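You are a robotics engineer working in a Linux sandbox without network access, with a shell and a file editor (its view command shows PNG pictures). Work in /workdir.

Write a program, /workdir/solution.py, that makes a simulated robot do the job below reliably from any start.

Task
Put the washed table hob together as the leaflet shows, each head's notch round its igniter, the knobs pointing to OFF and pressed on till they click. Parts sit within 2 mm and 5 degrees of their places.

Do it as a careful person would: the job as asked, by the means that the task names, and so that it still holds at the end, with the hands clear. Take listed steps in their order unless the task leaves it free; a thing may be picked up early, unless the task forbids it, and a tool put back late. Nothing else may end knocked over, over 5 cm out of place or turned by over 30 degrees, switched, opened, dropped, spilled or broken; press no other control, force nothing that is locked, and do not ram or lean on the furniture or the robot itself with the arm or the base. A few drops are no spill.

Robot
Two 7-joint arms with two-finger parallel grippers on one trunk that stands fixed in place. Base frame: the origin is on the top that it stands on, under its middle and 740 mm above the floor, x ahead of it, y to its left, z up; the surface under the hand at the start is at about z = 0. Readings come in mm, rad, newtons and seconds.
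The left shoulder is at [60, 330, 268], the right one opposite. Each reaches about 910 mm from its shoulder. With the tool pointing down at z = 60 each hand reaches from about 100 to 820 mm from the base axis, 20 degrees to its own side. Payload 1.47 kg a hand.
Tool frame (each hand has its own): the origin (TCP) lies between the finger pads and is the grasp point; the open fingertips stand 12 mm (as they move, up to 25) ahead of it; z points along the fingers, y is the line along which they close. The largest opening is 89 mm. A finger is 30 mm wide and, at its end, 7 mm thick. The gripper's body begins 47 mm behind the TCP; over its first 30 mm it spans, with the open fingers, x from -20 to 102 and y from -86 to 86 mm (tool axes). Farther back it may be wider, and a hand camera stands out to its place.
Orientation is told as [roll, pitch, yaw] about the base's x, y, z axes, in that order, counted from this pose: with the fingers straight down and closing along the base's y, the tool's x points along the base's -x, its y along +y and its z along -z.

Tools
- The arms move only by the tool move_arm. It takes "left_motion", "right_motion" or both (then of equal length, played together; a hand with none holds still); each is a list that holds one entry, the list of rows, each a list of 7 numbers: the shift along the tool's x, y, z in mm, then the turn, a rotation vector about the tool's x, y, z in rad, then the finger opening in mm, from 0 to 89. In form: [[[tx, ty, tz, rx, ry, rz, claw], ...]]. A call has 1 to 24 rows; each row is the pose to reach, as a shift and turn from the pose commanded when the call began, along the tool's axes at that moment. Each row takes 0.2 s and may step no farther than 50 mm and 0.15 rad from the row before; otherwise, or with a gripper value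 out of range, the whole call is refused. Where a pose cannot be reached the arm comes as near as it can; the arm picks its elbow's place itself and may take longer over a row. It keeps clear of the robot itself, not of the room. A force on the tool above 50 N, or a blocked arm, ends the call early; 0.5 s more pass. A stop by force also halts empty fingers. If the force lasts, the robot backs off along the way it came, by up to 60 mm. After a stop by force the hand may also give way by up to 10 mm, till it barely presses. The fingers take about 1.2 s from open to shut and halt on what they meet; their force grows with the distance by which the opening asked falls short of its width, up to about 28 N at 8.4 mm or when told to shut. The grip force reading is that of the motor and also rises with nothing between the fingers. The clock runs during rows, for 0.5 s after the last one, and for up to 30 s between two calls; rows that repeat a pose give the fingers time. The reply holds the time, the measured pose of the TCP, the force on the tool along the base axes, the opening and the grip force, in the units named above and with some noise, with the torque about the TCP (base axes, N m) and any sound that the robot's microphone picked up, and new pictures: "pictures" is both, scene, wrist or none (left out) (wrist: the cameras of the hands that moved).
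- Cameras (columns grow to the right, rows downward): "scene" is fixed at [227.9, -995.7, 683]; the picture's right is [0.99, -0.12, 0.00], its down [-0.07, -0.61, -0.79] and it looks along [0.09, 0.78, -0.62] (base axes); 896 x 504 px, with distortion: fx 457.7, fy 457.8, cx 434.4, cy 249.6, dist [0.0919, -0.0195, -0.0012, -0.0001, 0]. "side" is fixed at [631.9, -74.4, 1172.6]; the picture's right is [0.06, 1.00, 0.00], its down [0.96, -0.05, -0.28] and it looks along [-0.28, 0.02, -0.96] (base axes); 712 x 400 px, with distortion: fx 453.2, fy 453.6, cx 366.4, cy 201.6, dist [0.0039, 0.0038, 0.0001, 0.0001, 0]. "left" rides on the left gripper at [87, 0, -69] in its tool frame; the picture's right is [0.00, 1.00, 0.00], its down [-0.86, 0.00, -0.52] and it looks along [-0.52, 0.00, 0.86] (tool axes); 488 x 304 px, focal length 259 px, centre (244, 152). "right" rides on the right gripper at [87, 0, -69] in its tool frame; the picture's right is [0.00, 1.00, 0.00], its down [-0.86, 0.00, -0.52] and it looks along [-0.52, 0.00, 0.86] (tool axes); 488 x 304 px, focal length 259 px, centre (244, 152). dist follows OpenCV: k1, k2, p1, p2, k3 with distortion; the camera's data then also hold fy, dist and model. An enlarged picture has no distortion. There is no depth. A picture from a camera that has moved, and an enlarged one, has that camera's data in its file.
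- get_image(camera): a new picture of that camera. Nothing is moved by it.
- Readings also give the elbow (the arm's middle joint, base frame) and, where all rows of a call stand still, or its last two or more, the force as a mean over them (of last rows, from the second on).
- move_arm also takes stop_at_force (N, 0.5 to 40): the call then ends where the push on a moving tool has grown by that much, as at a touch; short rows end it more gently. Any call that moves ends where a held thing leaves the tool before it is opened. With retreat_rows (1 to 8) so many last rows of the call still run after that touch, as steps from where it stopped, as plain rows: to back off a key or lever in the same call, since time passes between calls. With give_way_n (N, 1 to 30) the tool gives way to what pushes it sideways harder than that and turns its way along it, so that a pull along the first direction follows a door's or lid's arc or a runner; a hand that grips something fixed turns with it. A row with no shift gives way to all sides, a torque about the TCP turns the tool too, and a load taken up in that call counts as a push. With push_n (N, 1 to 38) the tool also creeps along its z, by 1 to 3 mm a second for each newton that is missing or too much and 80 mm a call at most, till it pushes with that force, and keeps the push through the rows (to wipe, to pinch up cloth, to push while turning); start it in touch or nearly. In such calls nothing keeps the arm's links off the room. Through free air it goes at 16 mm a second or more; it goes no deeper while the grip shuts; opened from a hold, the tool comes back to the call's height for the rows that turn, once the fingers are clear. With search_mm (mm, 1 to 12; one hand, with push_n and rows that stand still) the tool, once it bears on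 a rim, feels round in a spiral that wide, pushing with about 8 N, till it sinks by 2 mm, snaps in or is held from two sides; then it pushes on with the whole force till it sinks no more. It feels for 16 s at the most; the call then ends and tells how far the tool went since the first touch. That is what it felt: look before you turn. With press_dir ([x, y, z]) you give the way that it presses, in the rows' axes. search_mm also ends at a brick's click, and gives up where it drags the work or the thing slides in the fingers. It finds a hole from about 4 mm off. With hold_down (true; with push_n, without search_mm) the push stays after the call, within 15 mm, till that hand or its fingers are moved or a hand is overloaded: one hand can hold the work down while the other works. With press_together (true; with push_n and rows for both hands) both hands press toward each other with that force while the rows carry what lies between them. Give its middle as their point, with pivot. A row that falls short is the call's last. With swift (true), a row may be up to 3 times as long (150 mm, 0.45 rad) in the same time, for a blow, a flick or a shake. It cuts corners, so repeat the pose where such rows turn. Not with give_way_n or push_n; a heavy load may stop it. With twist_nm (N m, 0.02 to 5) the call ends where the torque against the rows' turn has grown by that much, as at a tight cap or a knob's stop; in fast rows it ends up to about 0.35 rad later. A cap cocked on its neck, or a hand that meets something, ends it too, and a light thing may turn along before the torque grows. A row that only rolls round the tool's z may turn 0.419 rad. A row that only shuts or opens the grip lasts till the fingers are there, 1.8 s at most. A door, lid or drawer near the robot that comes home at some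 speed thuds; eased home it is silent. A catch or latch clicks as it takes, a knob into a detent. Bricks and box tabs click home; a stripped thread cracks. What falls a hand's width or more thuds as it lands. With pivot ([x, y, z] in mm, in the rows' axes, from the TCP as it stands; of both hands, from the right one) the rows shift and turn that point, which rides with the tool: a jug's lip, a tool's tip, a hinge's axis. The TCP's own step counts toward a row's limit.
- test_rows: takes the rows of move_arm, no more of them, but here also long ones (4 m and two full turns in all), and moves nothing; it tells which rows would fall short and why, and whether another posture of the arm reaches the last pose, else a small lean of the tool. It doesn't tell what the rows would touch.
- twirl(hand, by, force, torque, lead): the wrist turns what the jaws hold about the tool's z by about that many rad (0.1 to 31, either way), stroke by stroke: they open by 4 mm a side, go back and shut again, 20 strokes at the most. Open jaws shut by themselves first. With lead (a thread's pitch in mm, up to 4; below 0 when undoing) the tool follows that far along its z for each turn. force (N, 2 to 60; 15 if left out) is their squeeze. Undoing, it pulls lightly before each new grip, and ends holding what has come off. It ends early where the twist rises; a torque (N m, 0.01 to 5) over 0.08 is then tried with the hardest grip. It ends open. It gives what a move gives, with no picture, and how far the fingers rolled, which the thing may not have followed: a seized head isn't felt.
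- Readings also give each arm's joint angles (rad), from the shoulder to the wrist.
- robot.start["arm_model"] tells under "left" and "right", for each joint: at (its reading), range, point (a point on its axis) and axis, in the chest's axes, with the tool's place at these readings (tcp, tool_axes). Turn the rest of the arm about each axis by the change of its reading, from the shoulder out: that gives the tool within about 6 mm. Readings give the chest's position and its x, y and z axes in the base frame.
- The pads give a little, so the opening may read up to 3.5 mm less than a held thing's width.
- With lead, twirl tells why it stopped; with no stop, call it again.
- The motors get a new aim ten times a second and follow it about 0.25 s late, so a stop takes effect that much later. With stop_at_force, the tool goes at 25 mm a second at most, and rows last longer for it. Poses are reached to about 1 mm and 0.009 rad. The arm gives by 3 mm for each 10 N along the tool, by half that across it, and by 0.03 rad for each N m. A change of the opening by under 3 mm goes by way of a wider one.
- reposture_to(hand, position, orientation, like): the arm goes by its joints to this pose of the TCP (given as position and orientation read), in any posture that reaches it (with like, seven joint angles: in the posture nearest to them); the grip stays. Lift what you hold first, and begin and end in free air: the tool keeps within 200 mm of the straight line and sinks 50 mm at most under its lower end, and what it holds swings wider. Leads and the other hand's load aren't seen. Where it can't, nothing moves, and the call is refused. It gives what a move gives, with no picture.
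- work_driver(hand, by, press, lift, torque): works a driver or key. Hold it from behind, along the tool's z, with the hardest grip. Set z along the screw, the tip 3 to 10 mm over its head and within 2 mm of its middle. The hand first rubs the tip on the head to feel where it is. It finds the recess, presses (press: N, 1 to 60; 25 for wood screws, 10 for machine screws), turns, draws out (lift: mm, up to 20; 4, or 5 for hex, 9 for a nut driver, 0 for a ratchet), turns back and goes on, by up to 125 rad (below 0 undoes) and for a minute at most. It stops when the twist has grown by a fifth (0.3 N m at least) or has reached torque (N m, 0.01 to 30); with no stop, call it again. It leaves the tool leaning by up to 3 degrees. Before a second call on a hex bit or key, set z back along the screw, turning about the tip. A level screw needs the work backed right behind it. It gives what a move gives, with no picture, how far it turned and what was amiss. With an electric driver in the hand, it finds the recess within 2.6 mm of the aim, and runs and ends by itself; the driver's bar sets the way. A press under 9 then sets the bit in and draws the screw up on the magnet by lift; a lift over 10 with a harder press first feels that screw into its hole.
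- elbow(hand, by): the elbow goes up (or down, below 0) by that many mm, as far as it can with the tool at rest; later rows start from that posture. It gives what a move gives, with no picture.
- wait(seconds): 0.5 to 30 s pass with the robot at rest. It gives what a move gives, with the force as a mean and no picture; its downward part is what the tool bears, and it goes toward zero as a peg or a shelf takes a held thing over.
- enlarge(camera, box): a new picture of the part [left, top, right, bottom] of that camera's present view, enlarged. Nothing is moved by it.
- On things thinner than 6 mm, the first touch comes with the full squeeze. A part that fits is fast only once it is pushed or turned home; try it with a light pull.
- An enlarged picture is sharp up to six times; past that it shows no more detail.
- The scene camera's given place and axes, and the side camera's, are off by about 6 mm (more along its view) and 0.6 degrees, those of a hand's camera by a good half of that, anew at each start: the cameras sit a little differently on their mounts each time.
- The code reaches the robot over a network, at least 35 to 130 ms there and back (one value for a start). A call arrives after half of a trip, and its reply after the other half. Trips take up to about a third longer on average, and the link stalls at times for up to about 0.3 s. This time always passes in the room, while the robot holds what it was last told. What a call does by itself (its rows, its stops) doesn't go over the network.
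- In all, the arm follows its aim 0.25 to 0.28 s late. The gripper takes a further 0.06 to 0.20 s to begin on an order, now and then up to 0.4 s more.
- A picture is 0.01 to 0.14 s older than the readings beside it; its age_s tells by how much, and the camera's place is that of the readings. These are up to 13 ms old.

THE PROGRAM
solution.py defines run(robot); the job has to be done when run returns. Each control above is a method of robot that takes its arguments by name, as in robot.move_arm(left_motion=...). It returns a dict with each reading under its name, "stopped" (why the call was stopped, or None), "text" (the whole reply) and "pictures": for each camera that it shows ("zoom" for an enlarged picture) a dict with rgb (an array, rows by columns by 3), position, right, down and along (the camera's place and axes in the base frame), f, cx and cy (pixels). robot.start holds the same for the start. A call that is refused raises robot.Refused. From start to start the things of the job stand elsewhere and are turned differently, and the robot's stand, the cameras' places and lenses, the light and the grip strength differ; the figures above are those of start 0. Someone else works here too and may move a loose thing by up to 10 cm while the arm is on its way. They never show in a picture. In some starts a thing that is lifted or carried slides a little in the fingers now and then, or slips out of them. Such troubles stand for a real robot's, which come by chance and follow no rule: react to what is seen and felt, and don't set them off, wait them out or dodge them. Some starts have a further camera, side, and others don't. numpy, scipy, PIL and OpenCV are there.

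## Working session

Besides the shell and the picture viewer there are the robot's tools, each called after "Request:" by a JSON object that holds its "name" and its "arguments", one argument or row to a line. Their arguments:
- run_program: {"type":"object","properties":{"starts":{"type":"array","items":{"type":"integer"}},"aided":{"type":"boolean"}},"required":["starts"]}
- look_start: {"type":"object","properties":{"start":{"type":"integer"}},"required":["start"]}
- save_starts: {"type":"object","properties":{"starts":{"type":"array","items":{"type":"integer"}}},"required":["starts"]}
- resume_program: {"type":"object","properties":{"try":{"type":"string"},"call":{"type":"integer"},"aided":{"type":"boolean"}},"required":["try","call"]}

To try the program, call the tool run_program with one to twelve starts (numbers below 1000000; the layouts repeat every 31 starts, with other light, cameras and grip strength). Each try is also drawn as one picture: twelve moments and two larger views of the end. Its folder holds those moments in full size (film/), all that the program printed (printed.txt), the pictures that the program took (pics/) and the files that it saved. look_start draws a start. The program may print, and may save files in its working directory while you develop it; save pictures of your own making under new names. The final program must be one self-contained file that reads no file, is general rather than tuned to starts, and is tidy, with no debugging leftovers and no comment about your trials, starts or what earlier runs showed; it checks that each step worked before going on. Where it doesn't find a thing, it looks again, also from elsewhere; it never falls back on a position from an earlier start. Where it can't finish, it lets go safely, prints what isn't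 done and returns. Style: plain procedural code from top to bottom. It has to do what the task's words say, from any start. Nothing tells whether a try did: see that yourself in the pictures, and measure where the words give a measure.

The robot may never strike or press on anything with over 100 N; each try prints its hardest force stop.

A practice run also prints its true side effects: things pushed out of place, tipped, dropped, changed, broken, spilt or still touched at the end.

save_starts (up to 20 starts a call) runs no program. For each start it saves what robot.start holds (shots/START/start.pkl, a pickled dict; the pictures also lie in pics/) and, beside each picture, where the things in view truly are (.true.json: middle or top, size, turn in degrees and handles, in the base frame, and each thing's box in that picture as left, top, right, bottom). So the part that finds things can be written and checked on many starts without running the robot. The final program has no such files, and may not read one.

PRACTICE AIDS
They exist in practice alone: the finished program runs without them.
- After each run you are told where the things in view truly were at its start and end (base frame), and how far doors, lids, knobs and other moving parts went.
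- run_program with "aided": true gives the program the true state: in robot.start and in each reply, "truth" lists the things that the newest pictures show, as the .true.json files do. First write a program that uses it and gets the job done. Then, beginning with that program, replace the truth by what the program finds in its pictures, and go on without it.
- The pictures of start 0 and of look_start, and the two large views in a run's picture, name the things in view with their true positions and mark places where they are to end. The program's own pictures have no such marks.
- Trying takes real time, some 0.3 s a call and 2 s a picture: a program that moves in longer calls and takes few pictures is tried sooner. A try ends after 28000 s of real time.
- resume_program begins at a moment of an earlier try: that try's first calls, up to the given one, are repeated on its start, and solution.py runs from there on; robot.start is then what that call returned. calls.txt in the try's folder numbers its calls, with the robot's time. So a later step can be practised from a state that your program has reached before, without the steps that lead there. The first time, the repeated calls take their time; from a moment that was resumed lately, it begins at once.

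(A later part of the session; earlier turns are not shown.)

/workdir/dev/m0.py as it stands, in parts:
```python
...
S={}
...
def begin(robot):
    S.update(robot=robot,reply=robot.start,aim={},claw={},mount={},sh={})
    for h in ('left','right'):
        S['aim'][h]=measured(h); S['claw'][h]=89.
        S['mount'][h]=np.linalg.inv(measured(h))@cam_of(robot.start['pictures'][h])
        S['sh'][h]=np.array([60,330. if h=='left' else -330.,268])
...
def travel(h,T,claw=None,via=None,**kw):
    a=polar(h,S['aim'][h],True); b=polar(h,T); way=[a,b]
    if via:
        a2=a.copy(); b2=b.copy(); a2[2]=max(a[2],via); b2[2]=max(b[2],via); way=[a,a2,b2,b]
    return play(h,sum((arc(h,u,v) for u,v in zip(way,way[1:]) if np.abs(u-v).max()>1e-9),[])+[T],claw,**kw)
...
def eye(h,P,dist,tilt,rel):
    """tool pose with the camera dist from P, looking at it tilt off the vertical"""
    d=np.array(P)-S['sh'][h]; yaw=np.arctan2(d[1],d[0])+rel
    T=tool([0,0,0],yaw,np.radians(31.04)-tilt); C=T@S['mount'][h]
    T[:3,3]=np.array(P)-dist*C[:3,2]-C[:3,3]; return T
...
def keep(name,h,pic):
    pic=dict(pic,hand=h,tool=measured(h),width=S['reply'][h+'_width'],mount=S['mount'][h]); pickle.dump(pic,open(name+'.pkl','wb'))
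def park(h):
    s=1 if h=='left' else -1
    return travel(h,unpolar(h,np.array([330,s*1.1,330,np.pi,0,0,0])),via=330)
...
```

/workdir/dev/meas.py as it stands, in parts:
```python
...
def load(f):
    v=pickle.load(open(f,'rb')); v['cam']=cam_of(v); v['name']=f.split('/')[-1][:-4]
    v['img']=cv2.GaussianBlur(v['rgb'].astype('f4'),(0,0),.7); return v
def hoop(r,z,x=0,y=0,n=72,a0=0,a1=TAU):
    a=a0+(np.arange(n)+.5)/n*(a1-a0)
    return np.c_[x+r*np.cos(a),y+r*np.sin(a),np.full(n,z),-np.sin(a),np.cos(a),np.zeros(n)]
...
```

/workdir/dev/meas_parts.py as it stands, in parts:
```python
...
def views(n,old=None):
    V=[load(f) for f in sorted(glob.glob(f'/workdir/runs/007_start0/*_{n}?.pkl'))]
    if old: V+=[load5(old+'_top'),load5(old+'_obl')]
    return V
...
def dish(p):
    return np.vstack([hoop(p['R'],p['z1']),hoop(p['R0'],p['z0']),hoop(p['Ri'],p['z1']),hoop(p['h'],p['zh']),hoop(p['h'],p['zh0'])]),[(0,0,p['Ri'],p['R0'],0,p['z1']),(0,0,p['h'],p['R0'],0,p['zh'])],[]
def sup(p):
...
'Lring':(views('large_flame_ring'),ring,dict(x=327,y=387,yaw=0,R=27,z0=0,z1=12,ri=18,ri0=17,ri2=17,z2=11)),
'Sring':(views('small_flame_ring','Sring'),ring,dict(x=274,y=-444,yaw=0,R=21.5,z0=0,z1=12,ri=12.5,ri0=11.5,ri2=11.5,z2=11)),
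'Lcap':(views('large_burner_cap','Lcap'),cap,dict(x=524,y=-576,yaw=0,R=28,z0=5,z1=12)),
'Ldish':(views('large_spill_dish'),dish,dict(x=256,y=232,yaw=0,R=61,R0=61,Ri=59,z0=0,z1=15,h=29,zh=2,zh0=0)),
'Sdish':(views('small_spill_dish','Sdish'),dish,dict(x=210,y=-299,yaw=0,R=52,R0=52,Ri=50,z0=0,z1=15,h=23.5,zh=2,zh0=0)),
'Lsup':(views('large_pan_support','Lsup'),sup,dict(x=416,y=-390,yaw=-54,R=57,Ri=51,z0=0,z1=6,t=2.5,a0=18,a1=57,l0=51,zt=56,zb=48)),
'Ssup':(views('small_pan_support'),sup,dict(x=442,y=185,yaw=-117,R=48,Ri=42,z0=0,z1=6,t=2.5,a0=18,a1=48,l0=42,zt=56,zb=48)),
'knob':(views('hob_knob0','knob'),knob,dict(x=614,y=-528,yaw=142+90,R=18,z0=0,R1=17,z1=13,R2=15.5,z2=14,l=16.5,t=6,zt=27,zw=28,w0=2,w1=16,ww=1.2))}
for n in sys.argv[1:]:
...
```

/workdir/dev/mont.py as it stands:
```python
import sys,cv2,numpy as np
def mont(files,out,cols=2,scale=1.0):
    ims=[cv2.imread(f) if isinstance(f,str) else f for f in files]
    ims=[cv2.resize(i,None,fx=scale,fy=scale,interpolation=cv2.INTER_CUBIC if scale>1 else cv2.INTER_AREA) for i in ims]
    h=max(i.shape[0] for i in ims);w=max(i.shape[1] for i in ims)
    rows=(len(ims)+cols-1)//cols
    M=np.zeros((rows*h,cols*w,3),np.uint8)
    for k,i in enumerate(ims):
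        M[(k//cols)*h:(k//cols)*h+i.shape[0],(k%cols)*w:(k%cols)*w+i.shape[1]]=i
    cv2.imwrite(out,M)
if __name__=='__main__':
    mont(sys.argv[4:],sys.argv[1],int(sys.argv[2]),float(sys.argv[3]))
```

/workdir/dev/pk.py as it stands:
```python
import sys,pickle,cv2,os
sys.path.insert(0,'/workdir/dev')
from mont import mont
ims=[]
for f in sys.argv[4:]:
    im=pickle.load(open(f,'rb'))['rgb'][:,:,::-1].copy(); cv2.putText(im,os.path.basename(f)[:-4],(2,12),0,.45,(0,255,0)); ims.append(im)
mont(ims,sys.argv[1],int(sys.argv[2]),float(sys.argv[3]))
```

View /workdir/view/a.png

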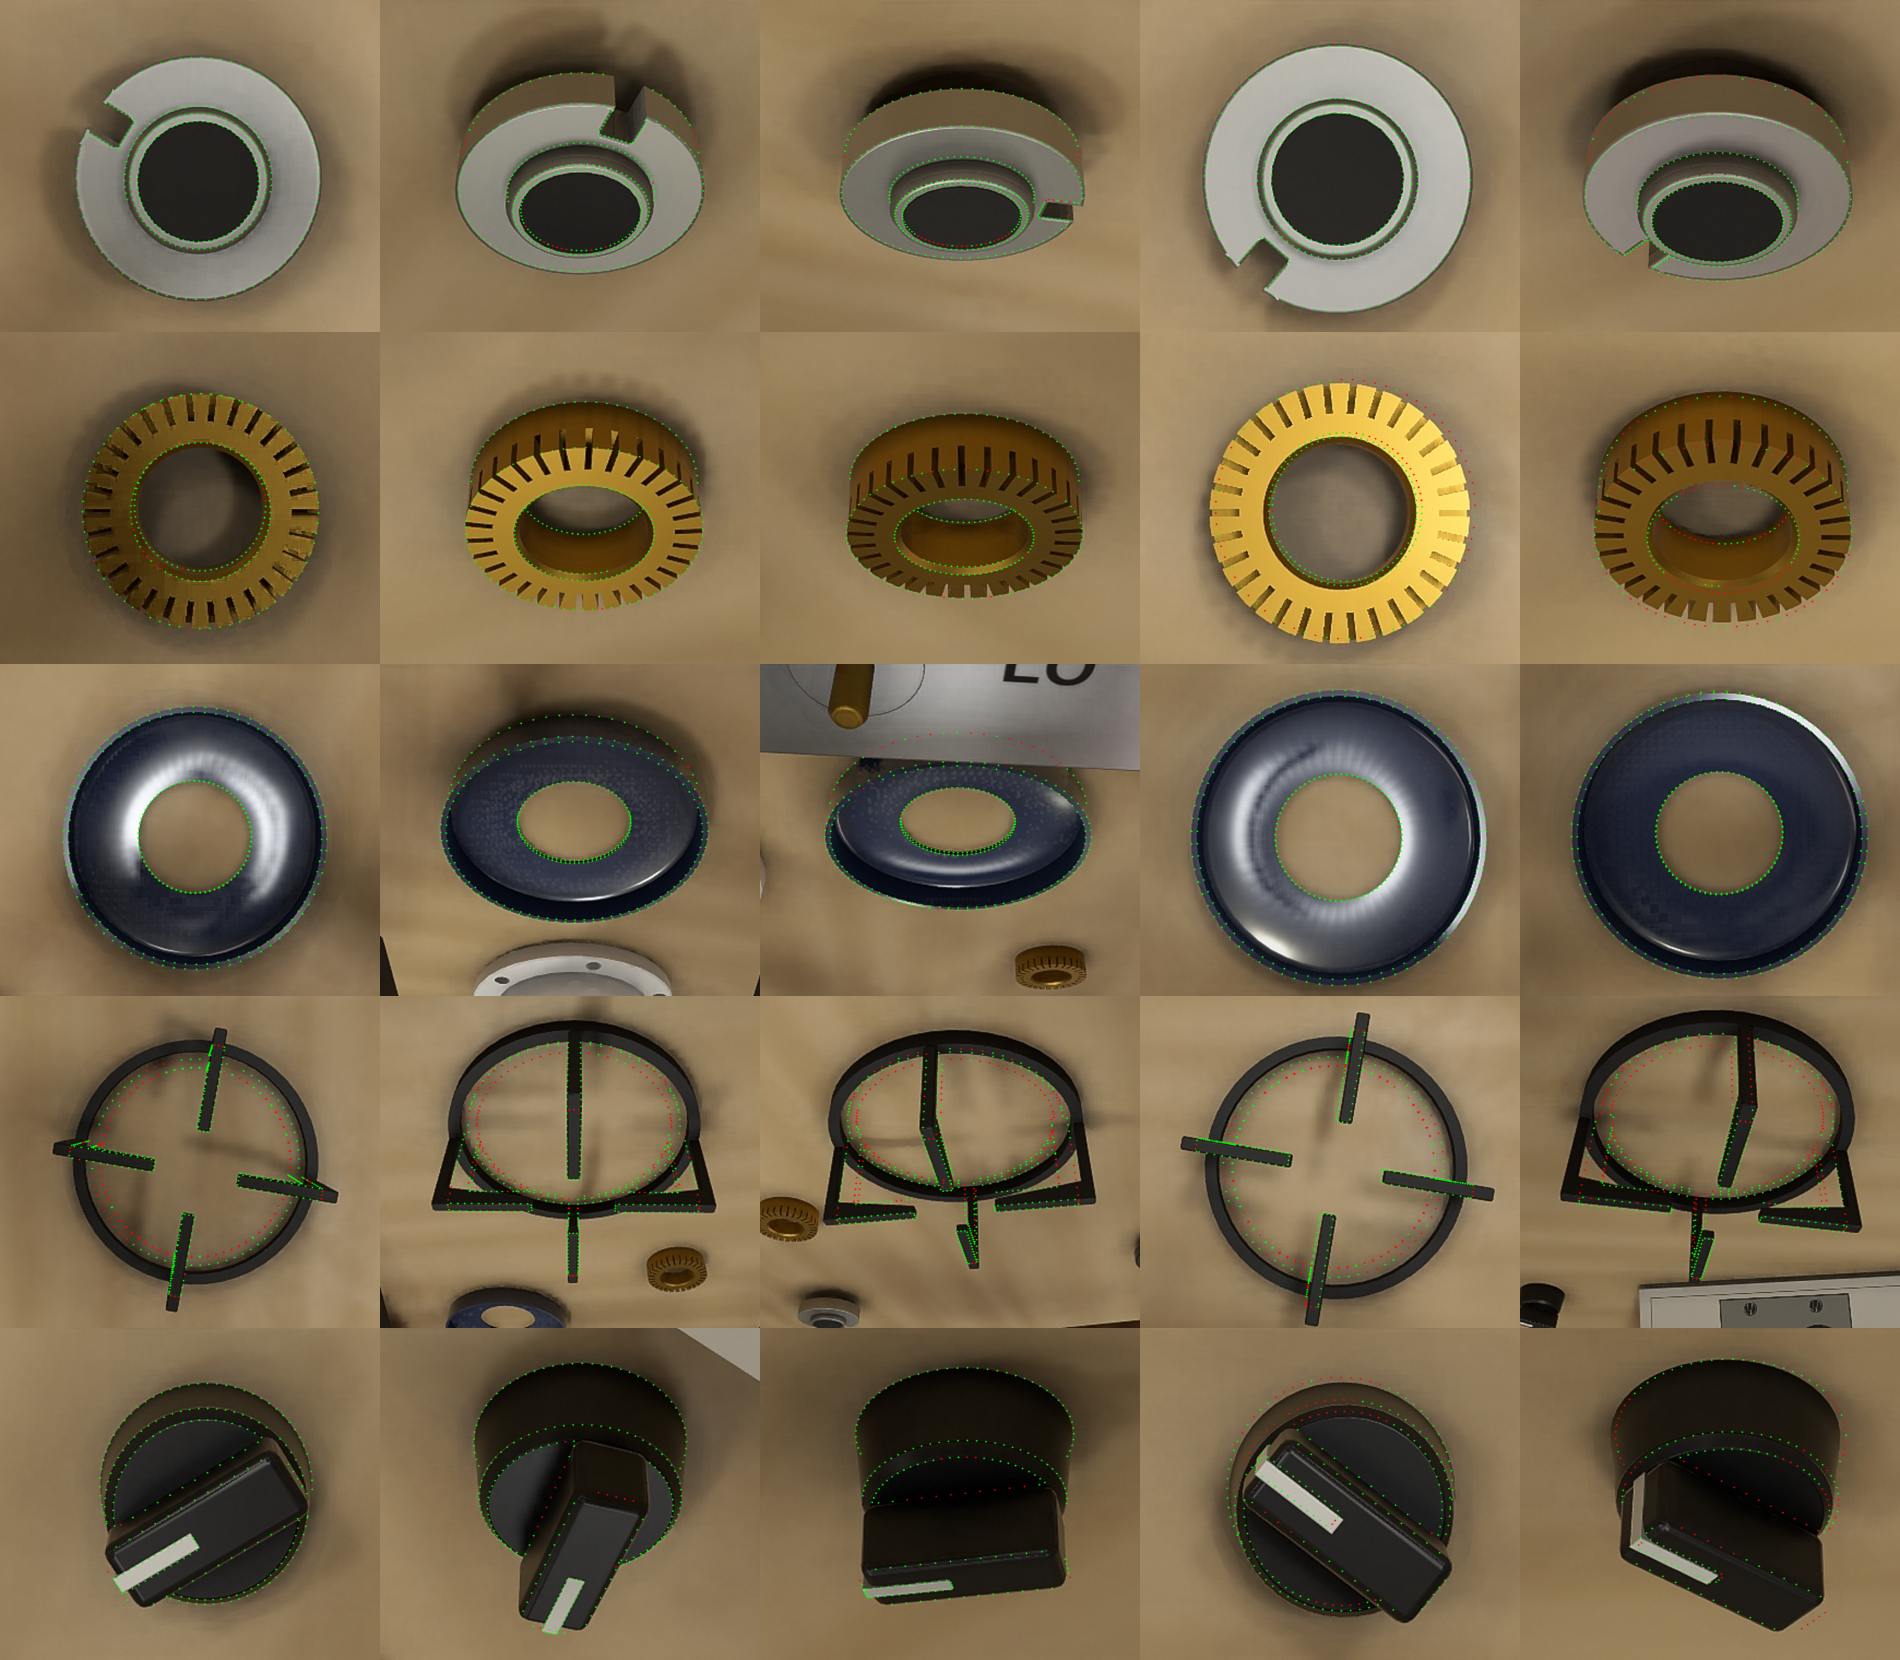

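```bash
cd /workdir/dev; python3 - <<'E'
s=open('meas_parts.py').read()
s=s.replace("R=57,Ri=51,z0=0,z1=6,t=2.5,a0=18,a1=57,l0=51","R=68,Ri=62,z0=0,z1=7,t=2.8,a0=20,a1=68,l0=62").replace("R=48,Ri=42,z0=0,z1=6,t=2.5,a0=18,a1=48,l0=42","R=59,Ri=53,z0=0,z1=7,t=2.8,a0=20,a1=59,l0=53")
s=s.replace("views('small_flame_ring','Sring')","views('small_flame_ring')").replace("views('hob_knob0','knob')","views('hob_knob0')").replace("views('large_burner_cap','Lcap')","views('large_burner_cap')")
s=s.replace("hoop(p['h'],p['zh0'])])","hoop(p['h'],p['zh0']),hoop(p['Rf'],p['zf'])])").replace("R0=61,","R0=61,Rf=58.5,zf=4,").replace("R0=52,","R0=52,Rf=49.5,zf=4,")
s=s.replace("x=614,y=-528,yaw=142+90","x=613,y=-527.5,yaw=142+90").replace("x=416,y=-390","x=415,y=-389.3").replace("x=442,y=185","x=441,y=185.7").replace("x=274,y=-444","x=273,y=-443.9")
s=s.replace("cols=5","cols=3").replace("V=[load(f) for f in sorted(glob.glob(f'/workdir/runs/007_start0/*_{n}?.pkl'))]\n    if old:","V=[load(f) for f in sorted(glob.glob(f'/workdir/runs/007_start0/*_{n}?.pkl'))]\n    if 0:")
open('meas_parts.py','w').write(s)
E
python3 meas_parts.py Lhead Sring Lcap Ldish Sdish Lsup Ssup knob | grep -v "^median px [0-9.]* [0-9]* {'x': [0-9.-]*, 'y': [0-9.-]*, 'yaw': [0-9.-]*}"; cd ..; python3 dev/mont.py view/a.png 1 0.8 view/{Sdish,Lsup,Lcap}.png
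```

```text
Lhead
median px 0.345 909 {'x': 219.08, 'y': -598.74, 'yaw': -80.76, 'R': 27.61, 'z0': 8.56, 'z1': 19.18, 'rb': 16.62, 'rb2': 15.21, 'rk': 13.47, 'z2': 24.17, 'nw': 3.77, 'nd': 19.51}
Sring
median px 0.253 715 {'x': 273.02, 'y': -443.88, 'yaw': -1.52, 'R': 21.45, 'z0': 0.04, 'z1': 12.0, 'ri': 12.67, 'ri0': 12.62, 'ri2': 11.68, 'z2': 11.01}
Lcap
median px 0.385 302 {'x': 522.85, 'y': -575.09, 'yaw': 6.07, 'R': 27.84, 'z0': 5.45, 'z1': 13.18}
Ldish
median px 0.255 1049 {'x': 254.99, 'y': 232.73, 'yaw': 20.47, 'R': 61.01, 'R0': 59.14, 'Rf': 59.07, 'zf': 4.08, 'Ri': 58.91, 'z0': -3.23, 'z1': 14.86, 'h': 29.14, 'zh': 2.49, 'zh0': 2.46}
Sdish
median px 0.231 997 {'x': 209.2, 'y': -297.83, 'yaw': 4.74, 'R': 51.93, 'R0': 51.99, 'Rf': 49.96, 'zf': 3.81, 'Ri': 49.89, 'z0': 1.91, 'z1': 14.78, 'h': 23.52, 'zh': 2.26, 'zh0': 0.8}
Lsup
median px 0.244 1409 {'x': 415.0, 'y': -389.18, 'yaw': -54.32, 'R': 68.18, 'Ri': 62.22, 'z0': 1.08, 'z1': 8.56, 't': 2.88, 'a0': 20.03, 'a1': 67.93, 'l0': 63.09, 'zt': 55.3, 'zb': 47.67}
Ssup
median px 0.259 1279 {'x': 440.98, 'y': 185.89, 'yaw': -116.82, 'R': 59.09, 'Ri': 53.35, 'z0': 0.35, 'z1': 8.51, 't': 2.67, 'a0': 20.26, 'a1': 58.79, 'l0': 54.38, 'zt': 55.49, 'zb': 48.15}
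knob
median px 0.293 622 {'x': 612.99, 'y': -527.51, 'yaw': 232.14, 'R': 18.06, 'z0': -0.6, 'R1': 16.4, 'z1': 12.32, 'R2': 14.94, 'z2': 14.43, 'l': 16.06, 't': 5.36, 'zt': 26.77, 'zw': 27.66, 'w0': 2.0, 'w1': 15.87, 'ww': 1.35}/workdir/dev/meas_parts.py:9: RuntimeWarning: invalid value encountered in arcsin
  R,b=p['R'],p['rb']; a=np.arcsin(p['nw']/R)+.03; ro=np.sqrt(R*R-p['nw']**2); z=p['z1']
/workdir/dev/meas_parts.py:9: RuntimeWarning: invalid value encountered in sqrt
  R,b=p['R'],p['rb']; a=np.arcsin(p['nw']/R)+.03; ro=np.sqrt(R*R-p['nw']**2); z=p['z1']
```

View /workdir/view/a.png

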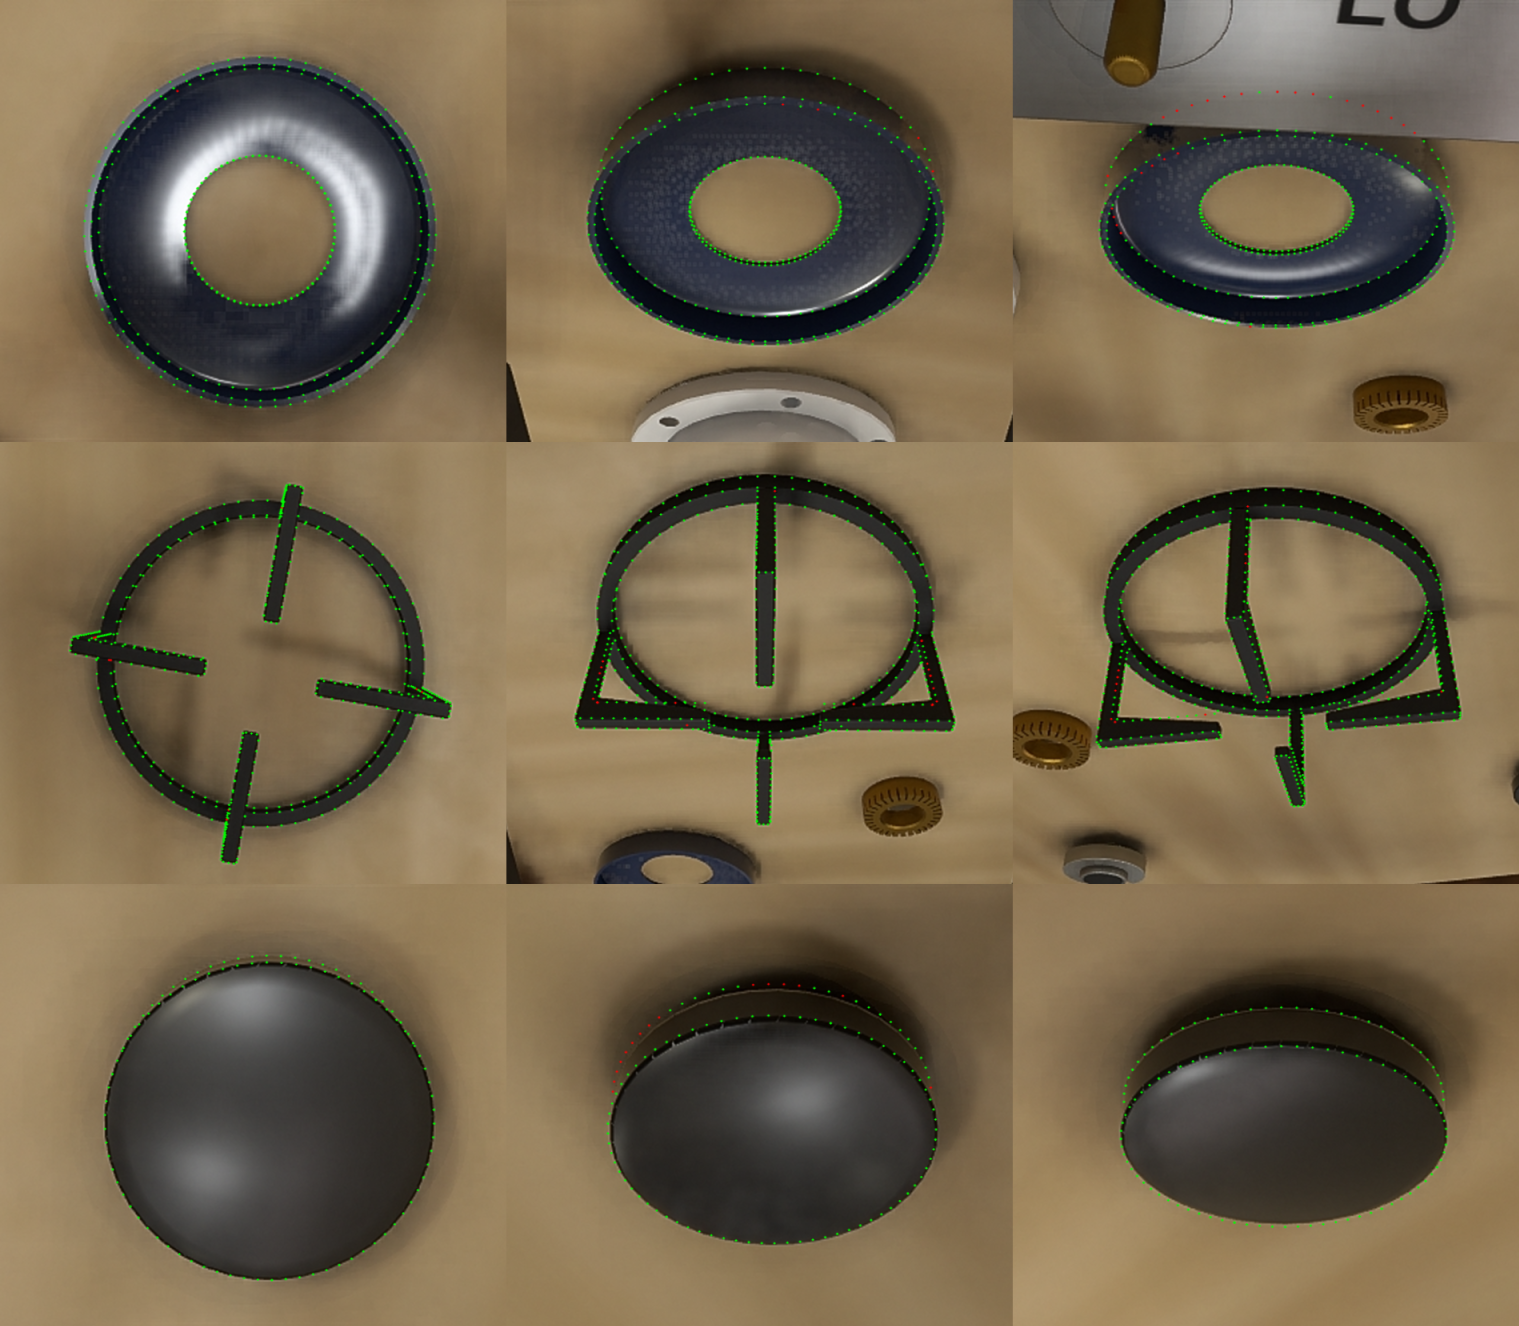

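```bash
cd /workdir; cat dev/m0.py > solution.py; cat >> solution.py <<'E'
def run(robot):
    begin(robot); d=np.radians
    park('left'); park('right')
    for h in ('left','right'):
        s=1 if h=='left' else -1
        for k,az in enumerate((65,5,-50)):
            a=d(az)*s; P=S['sh'][h]*[1,1,0]+410*np.array([np.cos(a),np.sin(a),0])
            r=travel(h,eye(h,P,540,0,np.pi),pictures='wrist'); keep(f'{h}_sv{k}',h,r['pictures'][h])
        if h=='left': park(h)
E
```

```text
(no output)
```

Request:
{"name": "run_program", "arguments": {
  "starts": [0,1,2,3,4,5,6,7,8,9,10,11]
}}

```text
start 0: the program ran to its end; ended at 33 s after 11 calls; force stops 0; side effects: none; picture: runs/008_start0/film.png
truly, at the start (base frame, mm): table hob body middle [277.0, -73.0, 40.0], turned -2.0 degrees; large spill dish middle [256.0, 232.0, 8.0], turned 64.0 degrees; large burner head middle [220.0, -599.0, 12.0], turned 9.0 degrees; large flame ring middle [327.0, 387.0, 6.0], turned 126.0 degrees; large burner cap middle [524.0, -576.0, 8.0], turned 88.0 degrees; large pan support middle [416.0, -390.0, 28.0], turned -54.0 degrees; small spill dish middle [210.0, -299.0, 8.0], turned 7.0 degrees; small burner head middle [428.0, 359.0, 12.0], turned -54.0 degrees; small flame ring middle [274.0, -444.0, 6.0], turned 66.0 degrees; small burner cap middle [214.0, 364.0, 8.0], turned 88.0 degrees; small pan support middle [442.0, 185.0, 28.0], turned -117.0 degrees; hob knob middle [675.0, 128.0, 14.0], turned -32.0 degrees; hob knob middle [614.0, -528.0, 14.0], turned 142.0 degrees; table hob leaflet middle [657.0, -225.0, 133.0], turned -82.0 degrees
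truly, at the end (base frame, mm): table hob body middle [277.0, -73.0, 40.0], turned -2.0 degrees; large spill dish middle [256.0, 232.0, 8.0], turned 64.0 degrees; large burner head middle [220.0, -599.0, 12.0], turned 9.0 degrees; large flame ring middle [327.0, 387.0, 6.0], turned 126.0 degrees; large burner cap middle [524.0, -576.0, 8.0], turned 88.0 degrees; large pan support middle [416.0, -390.0, 28.0], turned -54.0 degrees; small spill dish middle [210.0, -299.0, 8.0], turned 7.0 degrees; small burner head middle [428.0, 359.0, 12.0], turned -54.0 degrees; small flame ring middle [274.0, -444.0, 6.0], turned 66.0 degrees; small burner cap middle [214.0, 364.0, 8.0], turned 88.0 degrees; small pan support middle [442.0, 185.0, 28.0], turned -117.0 degrees; hob knob middle [675.0, 128.0, 14.0], turned -32.0 degrees; hob knob middle [614.0, -528.0, 14.0], turned 142.0 degrees

start 1: the program ran to its end; ended at 30 s after 10 calls; force stops 0; side effects: none; picture: runs/008_start1/film.png
truly, at the start (base frame, mm): table hob body middle [294.0, -200.0, 40.0], turned -90.0 degrees; large spill dish middle [196.0, 91.0, 8.0], turned -66.0 degrees; large burner head middle [143.0, -657.0, 12.0], turned 5.0 degrees; large flame ring middle [569.0, 190.0, 6.0], turned -164.0 degrees; large burner cap middle [441.0, -704.0, 8.0], turned 81.0 degrees; large pan support middle [388.0, -477.0, 28.0], turned -65.0 degrees; small spill dish middle [169.0, -460.0, 8.0], turned -111.0 degrees; small burner head middle [481.0, -153.0, 12.0], turned -54.0 degrees; small flame ring middle [349.0, -648.0, 6.0], turned -112.0 degrees; small burner cap middle [372.0, 211.0, 8.0], turned -128.0 degrees; small pan support middle [405.0, 70.0, 28.0], turned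 -119.0 degrees; hob knob middle [7.0, 114.0, 14.0], turned 77.0 degrees; hob knob middle [54.0, -522.0, 14.0], turned 79.0 degrees
truly, at the end (base frame, mm): table hob body middle [294.0, -200.0, 40.0], turned -90.0 degrees; large spill dish middle [196.0, 91.0, 8.0], turned -66.0 degrees; large burner head middle [143.0, -657.0, 12.0], turned 5.0 degrees; large flame ring middle [569.0, 190.0, 6.0], turned -164.0 degrees; large burner cap middle [441.0, -704.0, 8.0], turned 81.0 degrees; large pan support middle [388.0, -477.0, 28.0], turned -65.0 degrees; small spill dish middle [169.0, -460.0, 8.0], turned -111.0 degrees; small burner head middle [481.0, -153.0, 12.0], turned -54.0 degrees; small flame ring middle [349.0, -648.0, 6.0], turned -112.0 degrees; small burner cap middle [372.0, 211.0, 8.0], turned -128.0 degrees; small pan support middle [405.0, 70.0, 28.0], turned -119.0 degrees; hob knob middle [7.0, 114.0, 14.0], turned 77.0 degrees; hob knob middle [54.0, -522.0, 14.0], turned 79.0 degrees
resync None [-1.7  1.2  2.1]
resync None [ 0.6 -5.9 -1.1]
resync None [ 1.   6.2 -2.3]
resync None [2.5 0.6 1.4]
resync None [-4.7 -0.4 -1.2]

start 2: the program ran to its end; ended at 34 s after 11 calls; force stops 0; side effects: none; picture: runs/008_start2/film.png
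truly, at the start (base frame, mm): table hob body middle [340.0, -108.0, 40.0], turned -91.0 degrees; large spill dish middle [189.0, 162.0, 8.0], turned -75.0 degrees; large burner head middle [543.0, -446.0, 12.0], turned -63.0 degrees; large flame ring middle [382.0, 387.0, 6.0], turned -95.0 degrees; large burner cap middle [195.0, -611.0, 8.0], turned -163.0 degrees; large pan support middle [435.0, -607.0, 28.0], turned 169.0 degrees; small spill dish middle [373.0, -367.0, 8.0], turned 89.0 degrees; small burner head middle [322.0, 266.0, 12.0], turned -126.0 degrees; small flame ring middle [217.0, -349.0, 6.0], turned 171.0 degrees; small burner cap middle [187.0, 339.0, 8.0], turned 66.0 degrees; small pan support middle [506.0, 232.0, 28.0], turned 7.0 degrees; hob knob middle [272.0, 404.0, 14.0], turned -175.0 degrees; hob knob middle [534.0, -349.0, 14.0], turned 173.0 degrees; table hob leaflet middle [625.0, -75.0, 133.0], turned -91.0 degrees
truly, at the end (base frame, mm): table hob body middle [340.0, -108.0, 40.0], turned -91.0 degrees; large spill dish middle [189.0, 162.0, 8.0], turned -75.0 degrees; large burner head middle [543.0, -446.0, 12.0], turned -63.0 degrees; large flame ring middle [382.0, 387.0, 6.0], turned -95.0 degrees; large burner cap middle [195.0, -611.0, 8.0], turned -163.0 degrees; large pan support middle [435.0, -607.0, 28.0], turned 169.0 degrees; small spill dish middle [373.0, -367.0, 8.0], turned 89.0 degrees; small burner head middle [322.0, 266.0, 12.0], turned -126.0 degrees; small flame ring middle [217.0, -349.0, 6.0], turned 171.0 degrees; small burner cap middle [187.0, 339.0, 8.0], turned 66.0 degrees; small pan support middle [506.0, 232.0, 28.0], turned 7.0 degrees; hob knob middle [272.0, 404.0, 14.0], turned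 -175.0 degrees; hob knob middle [534.0, -349.0, 14.0], turned 173.0 degrees
resync None [-2.1  1.4  1. ]
resync None [ 3.7 -0.5  0.8]
resync None [-2.2 -1.7 -7.7]
resync None [ 1.8 -2.7 -1.7]
resync None [-7.1  0.2  0.2]

start 3: the program ran to its end; ended at 34 s after 11 calls; force stops 0; side effects: none; picture: runs/008_start3/film.png
truly, at the start (base frame, mm): table hob body middle [256.0, 119.0, 40.0], turned 1.0 degrees; large spill dish middle [205.0, 446.0, 8.0], turned -36.0 degrees; large burner head middle [140.0, -87.0, 12.0], turned 56.0 degrees; large flame ring middle [379.0, 495.0, 6.0], turned -143.0 degrees; large burner cap middle [316.0, -387.0, 8.0], turned 17.0 degrees; large pan support middle [487.0, -232.0, 28.0], turned -110.0 degrees; small spill dish middle [245.0, -226.0, 8.0], turned 68.0 degrees; small burner head middle [192.0, 572.0, 12.0], turned 0.0 degrees; small flame ring middle [78.0, -243.0, 6.0], turned 110.0 degrees; small burner cap middle [470.0, 334.0, 8.0], turned 17.0 degrees; small pan support middle [564.0, 583.0, 28.0], turned -65.0 degrees; hob knob middle [513.0, 422.0, 14.0], turned -12.0 degrees; hob knob middle [540.0, -378.0, 14.0], turned -113.0 degrees; table hob leaflet middle [633.0, 109.0, 133.0], turned -88.0 degrees
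truly, at the end (base frame, mm): table hob body middle [256.0, 119.0, 40.0], turned 1.0 degrees; large spill dish middle [205.0, 446.0, 8.0], turned -36.0 degrees; large burner head middle [140.0, -87.0, 12.0], turned 56.0 degrees; large flame ring middle [379.0, 495.0, 6.0], turned -143.0 degrees; large burner cap middle [316.0, -387.0, 8.0], turned 17.0 degrees; large pan support middle [487.0, -232.0, 28.0], turned -110.0 degrees; small spill dish middle [245.0, -226.0, 8.0], turned 68.0 degrees; small burner head middle [192.0, 572.0, 12.0], turned 0.0 degrees; small flame ring middle [78.0, -243.0, 6.0], turned 110.0 degrees; small burner cap middle [470.0, 334.0, 8.0], turned 17.0 degrees; small pan support middle [564.0, 583.0, 28.0], turned -65.0 degrees; hob knob middle [513.0, 422.0, 14.0], turned -12.0 degrees; hob knob middle [540.0, -378.0, 14.0], turned -113.0 degrees
resync None [-1.9 -2.7 -1.6]
resync None [0.3 3.4 2.8]
resync None [ 2.3  1.1 -0.9]
resync None [ 0.9  1.3 -2. ]
resync None [-2.3  1.2  0.8]

start 4: the program ran to its end; ended at 30 s after 10 calls; force stops 0; side effects: none; picture: runs/008_start4/film.png
truly, at the start (base frame, mm): table hob body middle [297.0, -127.0, 40.0], turned -4.0 degrees; large spill dish middle [195.0, 103.0, 8.0], turned -106.0 degrees; large burner head middle [251.0, -496.0, 12.0], turned -20.0 degrees; large flame ring middle [167.0, 299.0, 6.0], turned -161.0 degrees; large burner cap middle [597.0, -463.0, 8.0], turned -16.0 degrees; large pan support middle [458.0, -430.0, 28.0], turned -93.0 degrees; small spill dish middle [237.0, -362.0, 8.0], turned -173.0 degrees; small burner head middle [538.0, 139.0, 12.0], turned 156.0 degrees; small flame ring middle [395.0, -593.0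, 6.0], turned -24.0 degrees; small burner cap middle [497.0, 306.0, 8.0], turned 131.0 degrees; small pan support middle [378.0, 114.0, 28.0], turned -139.0 degrees; hob knob middle [306.0, 360.0, 14.0], turned -78.0 degrees; hob knob middle [488.0, -597.0, 14.0], turned -36.0 degrees; table hob leaflet middle [679.0, -150.0, 133.0], turned -90.0 degrees
truly, at the end (base frame, mm): table hob body middle [297.0, -127.0, 40.0], turned -4.0 degrees; large spill dish middle [195.0, 103.0, 8.0], turned -106.0 degrees; large burner head middle [251.0, -496.0, 12.0], turned -20.0 degrees; large flame ring middle [167.0, 299.0, 6.0], turned -161.0 degrees; large burner cap middle [597.0, -463.0, 8.0], turned -16.0 degrees; large pan support middle [458.0, -430.0, 28.0], turned -93.0 degrees; small spill dish middle [237.0, -362.0, 8.0], turned -173.0 degrees; small burner head middle [538.0, 139.0, 12.0], turned 156.0 degrees; small flame ring middle [395.0, -593.0, 6.0], turned -24.0 degrees; small burner cap middle [497.0, 306.0, 8.0], turned 131.0 degrees; small pan support middle [378.0, 114.0, 28.0], turned -139.0 degrees; hob knob middle [306.0, 360.0, 14.0], turned -78.0 degrees; hob knob middle [488.0, -597.0, 14.0], turned -36.0 degrees

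start 5: the program ran to its end; ended at 33 s after 11 calls; force stops 0; side effects: none; picture: runs/008_start5/film.png
truly, at the start (base frame, mm): table hob body middle [312.0, -35.0, 40.0], turned -172.0 degrees; large spill dish middle [251.0, 229.0, 8.0], turned -86.0 degrees; large burner head middle [233.0, -419.0, 12.0], turned 155.0 degrees; large flame ring middle [388.0, 474.0, 6.0], turned -108.0 degrees; large burner cap middle [624.0, -328.0, 8.0], turned 64.0 degrees; large pan support middle [383.0, -344.0, 28.0], turned -67.0 degrees; small spill dish middle [197.0, -296.0, 8.0], turned 88.0 degrees; small burner head middle [194.0, 340.0, 12.0], turned -32.0 degrees; small flame ring middle [409.0, -578.0, 6.0], turned -55.0 degrees; small burner cap middle [100.0, 181.0, 8.0], turned -105.0 degrees; small pan support middle [480.0, 283.0, 28.0], turned 73.0 degrees; hob knob middle [359.0, 324.0, 14.0], turned 45.0 degrees; hob knob middle [537.0, -379.0, 14.0], turned -149.0 degrees; table hob leaflet middle [627.0, -25.0, 133.0], turned -93.0 degrees
truly, at the end (base frame, mm): table hob body middle [312.0, -35.0, 40.0], turned -172.0 degrees; large spill dish middle [251.0, 229.0, 8.0], turned -86.0 degrees; large burner head middle [233.0, -419.0, 12.0], turned 155.0 degrees; large flame ring middle [388.0, 474.0, 6.0], turned -108.0 degrees; large burner cap middle [624.0, -328.0, 8.0], turned 64.0 degrees; large pan support middle [383.0, -344.0, 28.0], turned -67.0 degrees; small spill dish middle [197.0, -296.0, 8.0], turned 88.0 degrees; small burner head middle [194.0, 340.0, 12.0], turned -32.0 degrees; small flame ring middle [409.0, -578.0, 6.0], turned -55.0 degrees; small burner cap middle [100.0, 181.0,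 8.0], turned -105.0 degrees; small pan support middle [480.0, 283.0, 28.0], turned 73.0 degrees; hob knob middle [359.0, 324.0, 14.0], turned 45.0 degrees; hob knob middle [537.0, -379.0, 14.0], turned -149.0 degrees
resync None [-0.4  2.5  1.2]

start 6: the program ran to its end; ended at 30 s after 10 calls; force stops 0; side effects: none; picture: runs/008_start6/film.png
truly, at the start (base frame, mm): table hob body middle [344.0, 250.0, 40.0], turned -90.0 degrees; large spill dish middle [75.0, 491.0, 8.0], turned 105.0 degrees; large burner head middle [455.0, -162.0, 12.0], turned 13.0 degrees; large flame ring middle [251.0, 737.0, 6.0], turned 146.0 degrees; large burner cap middle [582.0, -149.0, 8.0], turned 76.0 degrees; large pan support middle [455.0, -24.0, 28.0], turned -91.0 degrees; small spill dish middle [300.0, -51.0, 8.0], turned -172.0 degrees; small burner head middle [422.0, 740.0, 12.0], turned -111.0 degrees; small flame ring middle [105.0, -38.0, 6.0], turned -160.0 degrees; small burner cap middle [603.0, 632.0, 8.0], turned -158.0 degrees; small pan support middle [416.0, 544.0, 28.0], turned -101.0 degrees; hob knob middle [588.0, 553.0, 14.0], turned 119.0 degrees; hob knob middle [264.0, -222.0, 14.0], turned -119.0 degrees; table hob leaflet middle [662.0, 246.0, 133.0], turned -85.0 degrees
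truly, at the end (base frame, mm): table hob body middle [344.0, 250.0, 40.0], turned -90.0 degrees; large spill dish middle [75.0, 491.0, 8.0], turned 105.0 degrees; large burner head middle [455.0, -162.0, 12.0], turned 13.0 degrees; large flame ring middle [251.0, 737.0, 6.0], turned 146.0 degrees; large burner cap middle [582.0, -149.0, 8.0], turned 76.0 degrees; large pan support middle [455.0, -24.0, 28.0], turned -91.0 degrees; small spill dish middle [300.0, -51.0, 8.0], turned -172.0 degrees; small burner head middle [422.0, 740.0, 12.0], turned -111.0 degrees; small flame ring middle [105.0, -38.0, 6.0], turned -160.0 degrees; small burner cap middle [603.0, 632.0, 8.0], turned -158.0 degrees; small pan support middle [416.0, 544.0, 28.0], turned -101.0 degrees; hob knob middle [588.0, 553.0, 14.0], turned 119.0 degrees; hob knob middle [264.0, -222.0, 14.0], turned -119.0 degrees
resync None [ 0.6 -2.7  0.2]
resync None [-1.6  2.8  0. ]
resync None [ 2.1 -4.   0.6]
resync None [-0.8  2.8  2.4]
resync None [-1.8  2.7  1.1]
resync None [ 2.1  0.9 -2.7]

start 7: the program ran to its end; ended at 30 s after 10 calls; force stops 0; side effects: none; picture: runs/008_start7/film.png
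truly, at the start (base frame, mm): table hob body middle [344.0, -250.0, 40.0], turned -90.0 degrees; large spill dish middle [163.0, 48.0, 8.0], turned -80.0 degrees; large burner head middle [423.0, -698.0, 12.0], turned 41.0 degrees; large flame ring middle [322.0, 179.0, 6.0], turned -53.0 degrees; large burner cap middle [604.0, -525.0, 8.0], turned 115.0 degrees; large pan support middle [409.0, -574.0, 28.0], turned -90.0 degrees; small spill dish middle [127.0, -541.0, 8.0], turned 57.0 degrees; small burner head middle [624.0, 22.0, 12.0], turned 97.0 degrees; small flame ring middle [196.0, -726.0, 6.0], turned 3.0 degrees; small burner cap middle [155.0, 195.0, 8.0], turned 146.0 degrees; small pan support middle [439.0, 28.0, 28.0], turned -97.0 degrees; hob knob middle [441.0, 139.0, 14.0], turned -4.0 degrees; hob knob middle [542.0, -723.0, 14.0], turned 101.0 degrees; table hob leaflet middle [649.0, -248.0, 133.0], turned -90.0 degrees
truly, at the end (base frame, mm): table hob body middle [344.0, -250.0, 40.0], turned -90.0 degrees; large spill dish middle [163.0, 48.0, 8.0], turned -80.0 degrees; large burner head middle [423.0, -698.0, 12.0], turned 41.0 degrees; large flame ring middle [322.0, 179.0, 6.0], turned -53.0 degrees; large burner cap middle [604.0, -525.0, 8.0], turned 115.0 degrees; large pan support middle [409.0, -574.0, 28.0], turned -90.0 degrees; small spill dish middle [127.0, -541.0, 8.0], turned 57.0 degrees; small burner head middle [624.0, 22.0, 12.0], turned 97.0 degrees; small flame ring middle [196.0, -726.0, 6.0], turned 3.0 degrees; small burner cap middle [155.0, 195.0, 8.0], turned 146.0 degrees; small pan support middle [439.0, 28.0, 28.0], turned -97.0 degrees; hob knob middle [441.0, 139.0, 14.0], turned -4.0 degrees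; hob knob middle [542.0, -723.0, 14.0], turned 101.0 degrees
resync None [-0.2  2.4 -1.3]
resync None [ 5.4 -2.7 -0.4]
resync None [-5.4  1.7  1.2]

start 8: the program ran to its end; ended at 33 s after 11 calls; force stops 0; side effects: none; picture: runs/008_start8/film.png
truly, at the start (base frame, mm): table hob body middle [344.0, -150.0, 40.0], turned -90.0 degrees; large spill dish middle [213.0, 122.0, 8.0], turned -91.0 degrees; large burner head middle [619.0, -552.0, 12.0], turned 154.0 degrees; large flame ring middle [374.0, 319.0, 6.0], turned -117.0 degrees; large burner cap middle [153.0, -506.0, 8.0], turned -36.0 degrees; large pan support middle [438.0, -427.0, 28.0], turned -65.0 degrees; small spill dish middle [279.0, -442.0, 8.0], turned 1.0 degrees; small burner head middle [533.0, 290.0, 12.0], turned -143.0 degrees; small flame ring middle [249.0, -569.0, 6.0], turned -7.0 degrees; small burner cap middle [260.0, 329.0, 8.0], turned -120.0 degrees; small pan support middle [471.0, 145.0, 28.0], turned -117.0 degrees; hob knob middle [112.0, 229.0, 14.0], turned 49.0 degrees; hob knob middle [463.0, -600.0, 14.0], turned 148.0 degrees; table hob leaflet middle [656.0, -174.0, 133.0], turned -92.0 degrees
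truly, at the end (base frame, mm): table hob body middle [344.0, -150.0, 40.0], turned -90.0 degrees; large spill dish middle [213.0, 122.0, 8.0], turned -91.0 degrees; large burner head middle [619.0, -552.0, 12.0], turned 154.0 degrees; large flame ring middle [374.0, 319.0, 6.0], turned -117.0 degrees; large burner cap middle [153.0, -506.0, 8.0], turned -36.0 degrees; large pan support middle [438.0, -427.0, 28.0], turned -65.0 degrees; small spill dish middle [279.0, -442.0, 8.0], turned 1.0 degrees; small burner head middle [533.0, 290.0, 12.0], turned -143.0 degrees; small flame ring middle [249.0, -569.0, 6.0], turned -7.0 degrees; small burner cap middle [260.0, 329.0, 8.0], turned -120.0 degrees; small pan support middle [471.0, 145.0, 28.0], turned -117.0 degrees; hob knob middle [112.0, 229.0, 14.0], turned 49.0 degrees; hob knob middle [463.0, -600.0, 14.0], turned 148.0 degrees
resync None [-1.8  0.5 -1.9]
resync None [-1.7 -0.6  4.1]

start 9: the program ran to its end; ended at 33 s after 11 calls; force stops 0; side effects: none; picture: runs/008_start9/film.png
truly, at the start (base frame, mm): table hob body middle [269.0, -77.0, 40.0], turned -179.0 degrees; large spill dish middle [288.0, 194.0, 8.0], turned -56.0 degrees; large burner head middle [176.0, -543.0, 12.0], turned 43.0 degrees; large flame ring middle [300.0, 421.0, 6.0], turned -22.0 degrees; large burner cap middle [404.0, -587.0, 8.0], turned 69.0 degrees; large pan support middle [476.0, -392.0, 28.0], turned -65.0 degrees; small spill dish middle [280.0, -318.0, 8.0], turned -100.0 degrees; small burner head middle [530.0, 63.0, 12.0], turned -12.0 degrees; small flame ring middle [136.0, -430.0, 6.0], turned -144.0 degrees; small burner cap middle [50.0, 220.0, 8.0], turned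 -149.0 degrees; small pan support middle [483.0, 184.0, 28.0], turned -114.0 degrees; hob knob middle [456.0, 409.0, 14.0], turned 45.0 degrees; hob knob middle [609.0, -545.0, 14.0], turned 82.0 degrees; table hob leaflet middle [687.0, -86.0, 133.0], turned -89.0 degrees
truly, at the end (base frame, mm): table hob body middle [269.0, -77.0, 40.0], turned -179.0 degrees; large spill dish middle [288.0, 194.0, 8.0], turned -56.0 degrees; large burner head middle [176.0, -543.0, 12.0], turned 43.0 degrees; large flame ring middle [300.0, 421.0, 6.0], turned -22.0 degrees; large burner cap middle [404.0, -587.0, 8.0], turned 69.0 degrees; large pan support middle [476.0, -392.0, 28.0], turned -65.0 degrees; small spill dish middle [280.0, -318.0, 8.0], turned -100.0 degrees; small burner head middle [530.0, 63.0, 12.0], turned -12.0 degrees; small flame ring middle [136.0, -430.0, 6.0], turned -144.0 degrees; small burner cap middle [50.0, 220.0, 8.0], turned -149.0 degrees; small pan support middle [483.0, 184.0, 28.0], turned -114.0 degrees; hob knob middle [456.0, 409.0, 14.0], turned 45.0 degrees; hob knob middle [609.0, -545.0, 14.0], turned 82.0 degrees

start 10: the program ran to its end; ended at 29 s after 10 calls; force stops 0; side effects: none; picture: runs/008_start10/film.png
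truly, at the start (base frame, mm): table hob body middle [294.0, -150.0, 40.0], turned -90.0 degrees; large spill dish middle [168.0, 118.0, 8.0], turned -3.0 degrees; large burner head middle [543.0, -477.0, 12.0], turned -79.0 degrees; large flame ring middle [334.0, 198.0, 6.0], turned -158.0 degrees; large burner cap middle [477.0, -623.0, 8.0], turned -105.0 degrees; large pan support middle [393.0, -412.0, 28.0], turned 88.0 degrees; small spill dish middle [226.0, -409.0, 8.0], turned -102.0 degrees; small burner head middle [373.0, 289.0, 12.0], turned -18.0 degrees; small flame ring middle [204.0, -622.0, 6.0], turned -146.0 degrees; small burner cap middle [243.0, 233.0, 8.0], turned 146.0 degrees; small pan support middle [490.0, 149.0, 28.0], turned 86.0 degrees; hob knob middle [473.0, 258.0, 14.0], turned 80.0 degrees; hob knob middle [335.0, -623.0, 14.0], turned 156.0 degrees; table hob leaflet middle [601.0, -203.0, 133.0], turned -88.0 degrees
truly, at the end (base frame, mm): table hob body middle [294.0, -150.0, 40.0], turned -90.0 degrees; large spill dish middle [168.0, 118.0, 8.0], turned -3.0 degrees; large burner head middle [543.0, -477.0, 12.0], turned -79.0 degrees; large flame ring middle [334.0, 198.0, 6.0], turned -158.0 degrees; large burner cap middle [477.0, -623.0, 8.0], turned -105.0 degrees; large pan support middle [393.0, -412.0, 28.0], turned 88.0 degrees; small spill dish middle [226.0, -409.0, 8.0], turned -102.0 degrees; small burner head middle [373.0, 289.0, 12.0], turned -18.0 degrees; small flame ring middle [204.0, -622.0, 6.0], turned -146.0 degrees; small burner cap middle [243.0, 233.0, 8.0], turned 146.0 degrees; small pan support middle [490.0, 149.0, 28.0], turned 86.0 degrees; hob knob middle [473.0, 258.0, 14.0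], turned 80.0 degrees; hob knob middle [335.0, -623.0, 14.0], turned 156.0 degrees
resync None [-0.6  1.4  2.3]

start 11: the program ran to its end; ended at 29 s after 10 calls; force stops 0; side effects: none; picture: runs/008_start11/film.png
truly, at the start (base frame, mm): table hob body middle [354.0, 225.0, 40.0], turned 10.0 degrees; large spill dish middle [134.0, 497.0, 8.0], turned 117.0 degrees; large burner head middle [303.0, -307.0, 12.0], turned 159.0 degrees; large flame ring middle [305.0, 468.0, 6.0], turned -78.0 degrees; large burner cap middle [585.0, -294.0, 8.0], turned -174.0 degrees; large pan support middle [442.0, -145.0, 28.0], turned -68.0 degrees; small spill dish middle [204.0, -71.0, 8.0], turned -41.0 degrees; small burner head middle [564.0, 620.0, 12.0], turned 150.0 degrees; small flame ring middle [300.0, -219.0, 6.0], turned 108.0 degrees; small burner cap middle [316.0, 541.0, 8.0], turned -92.0 degrees; small pan support middle [472.0, 467.0, 28.0], turned 99.0 degrees; hob knob middle [633.0, 413.0, 14.0], turned 175.0 degrees; hob knob middle [356.0, 29.0, 14.0], turned -109.0 degrees; table hob leaflet middle [662.0, 81.0, 133.0], turned -90.0 degrees
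truly, at the end (base frame, mm): table hob body middle [354.0, 225.0, 40.0], turned 10.0 degrees; large spill dish middle [134.0, 497.0, 8.0], turned 117.0 degrees; large burner head middle [303.0, -307.0, 12.0], turned 159.0 degrees; large flame ring middle [305.0, 468.0, 6.0], turned -78.0 degrees; large burner cap middle [585.0, -294.0, 8.0], turned -174.0 degrees; large pan support middle [442.0, -145.0, 28.0], turned -68.0 degrees; small spill dish middle [204.0, -71.0, 8.0], turned -41.0 degrees; small burner head middle [564.0, 620.0, 12.0], turned 150.0 degrees; small flame ring middle [300.0, -219.0, 6.0], turned 108.0 degrees; small burner cap middle [316.0, 541.0, 8.0], turned -92.0 degrees; small pan support middle [472.0, 467.0, 28.0], turned 99.0 degrees; hob knob middle [633.0, 413.0, 14.0], turned 175.0 degrees; hob knob middle [356.0, 29.0, 14.0], turned -109.0 degrees
resync None [ 0.9 -2.  -1.5]
resync None [ 2.6 -2.1 -1.1]
resync None [-2.   4.5 -1. ]
```

```bash
cd /workdir; ls runs; python3 dev/pk.py view/a.png 3 1.3 runs/*_start1/*_sv?.pkl runs/*_start11/*_sv?.pkl
```

```text
003_start1
004_start0
005_start0
006_start0
007_start0
008_start0
008_start1
008_start10
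008_start11
008_start2
008_start3
008_start4
008_start5
008_start6
008_start7
008_start8
008_start9
```

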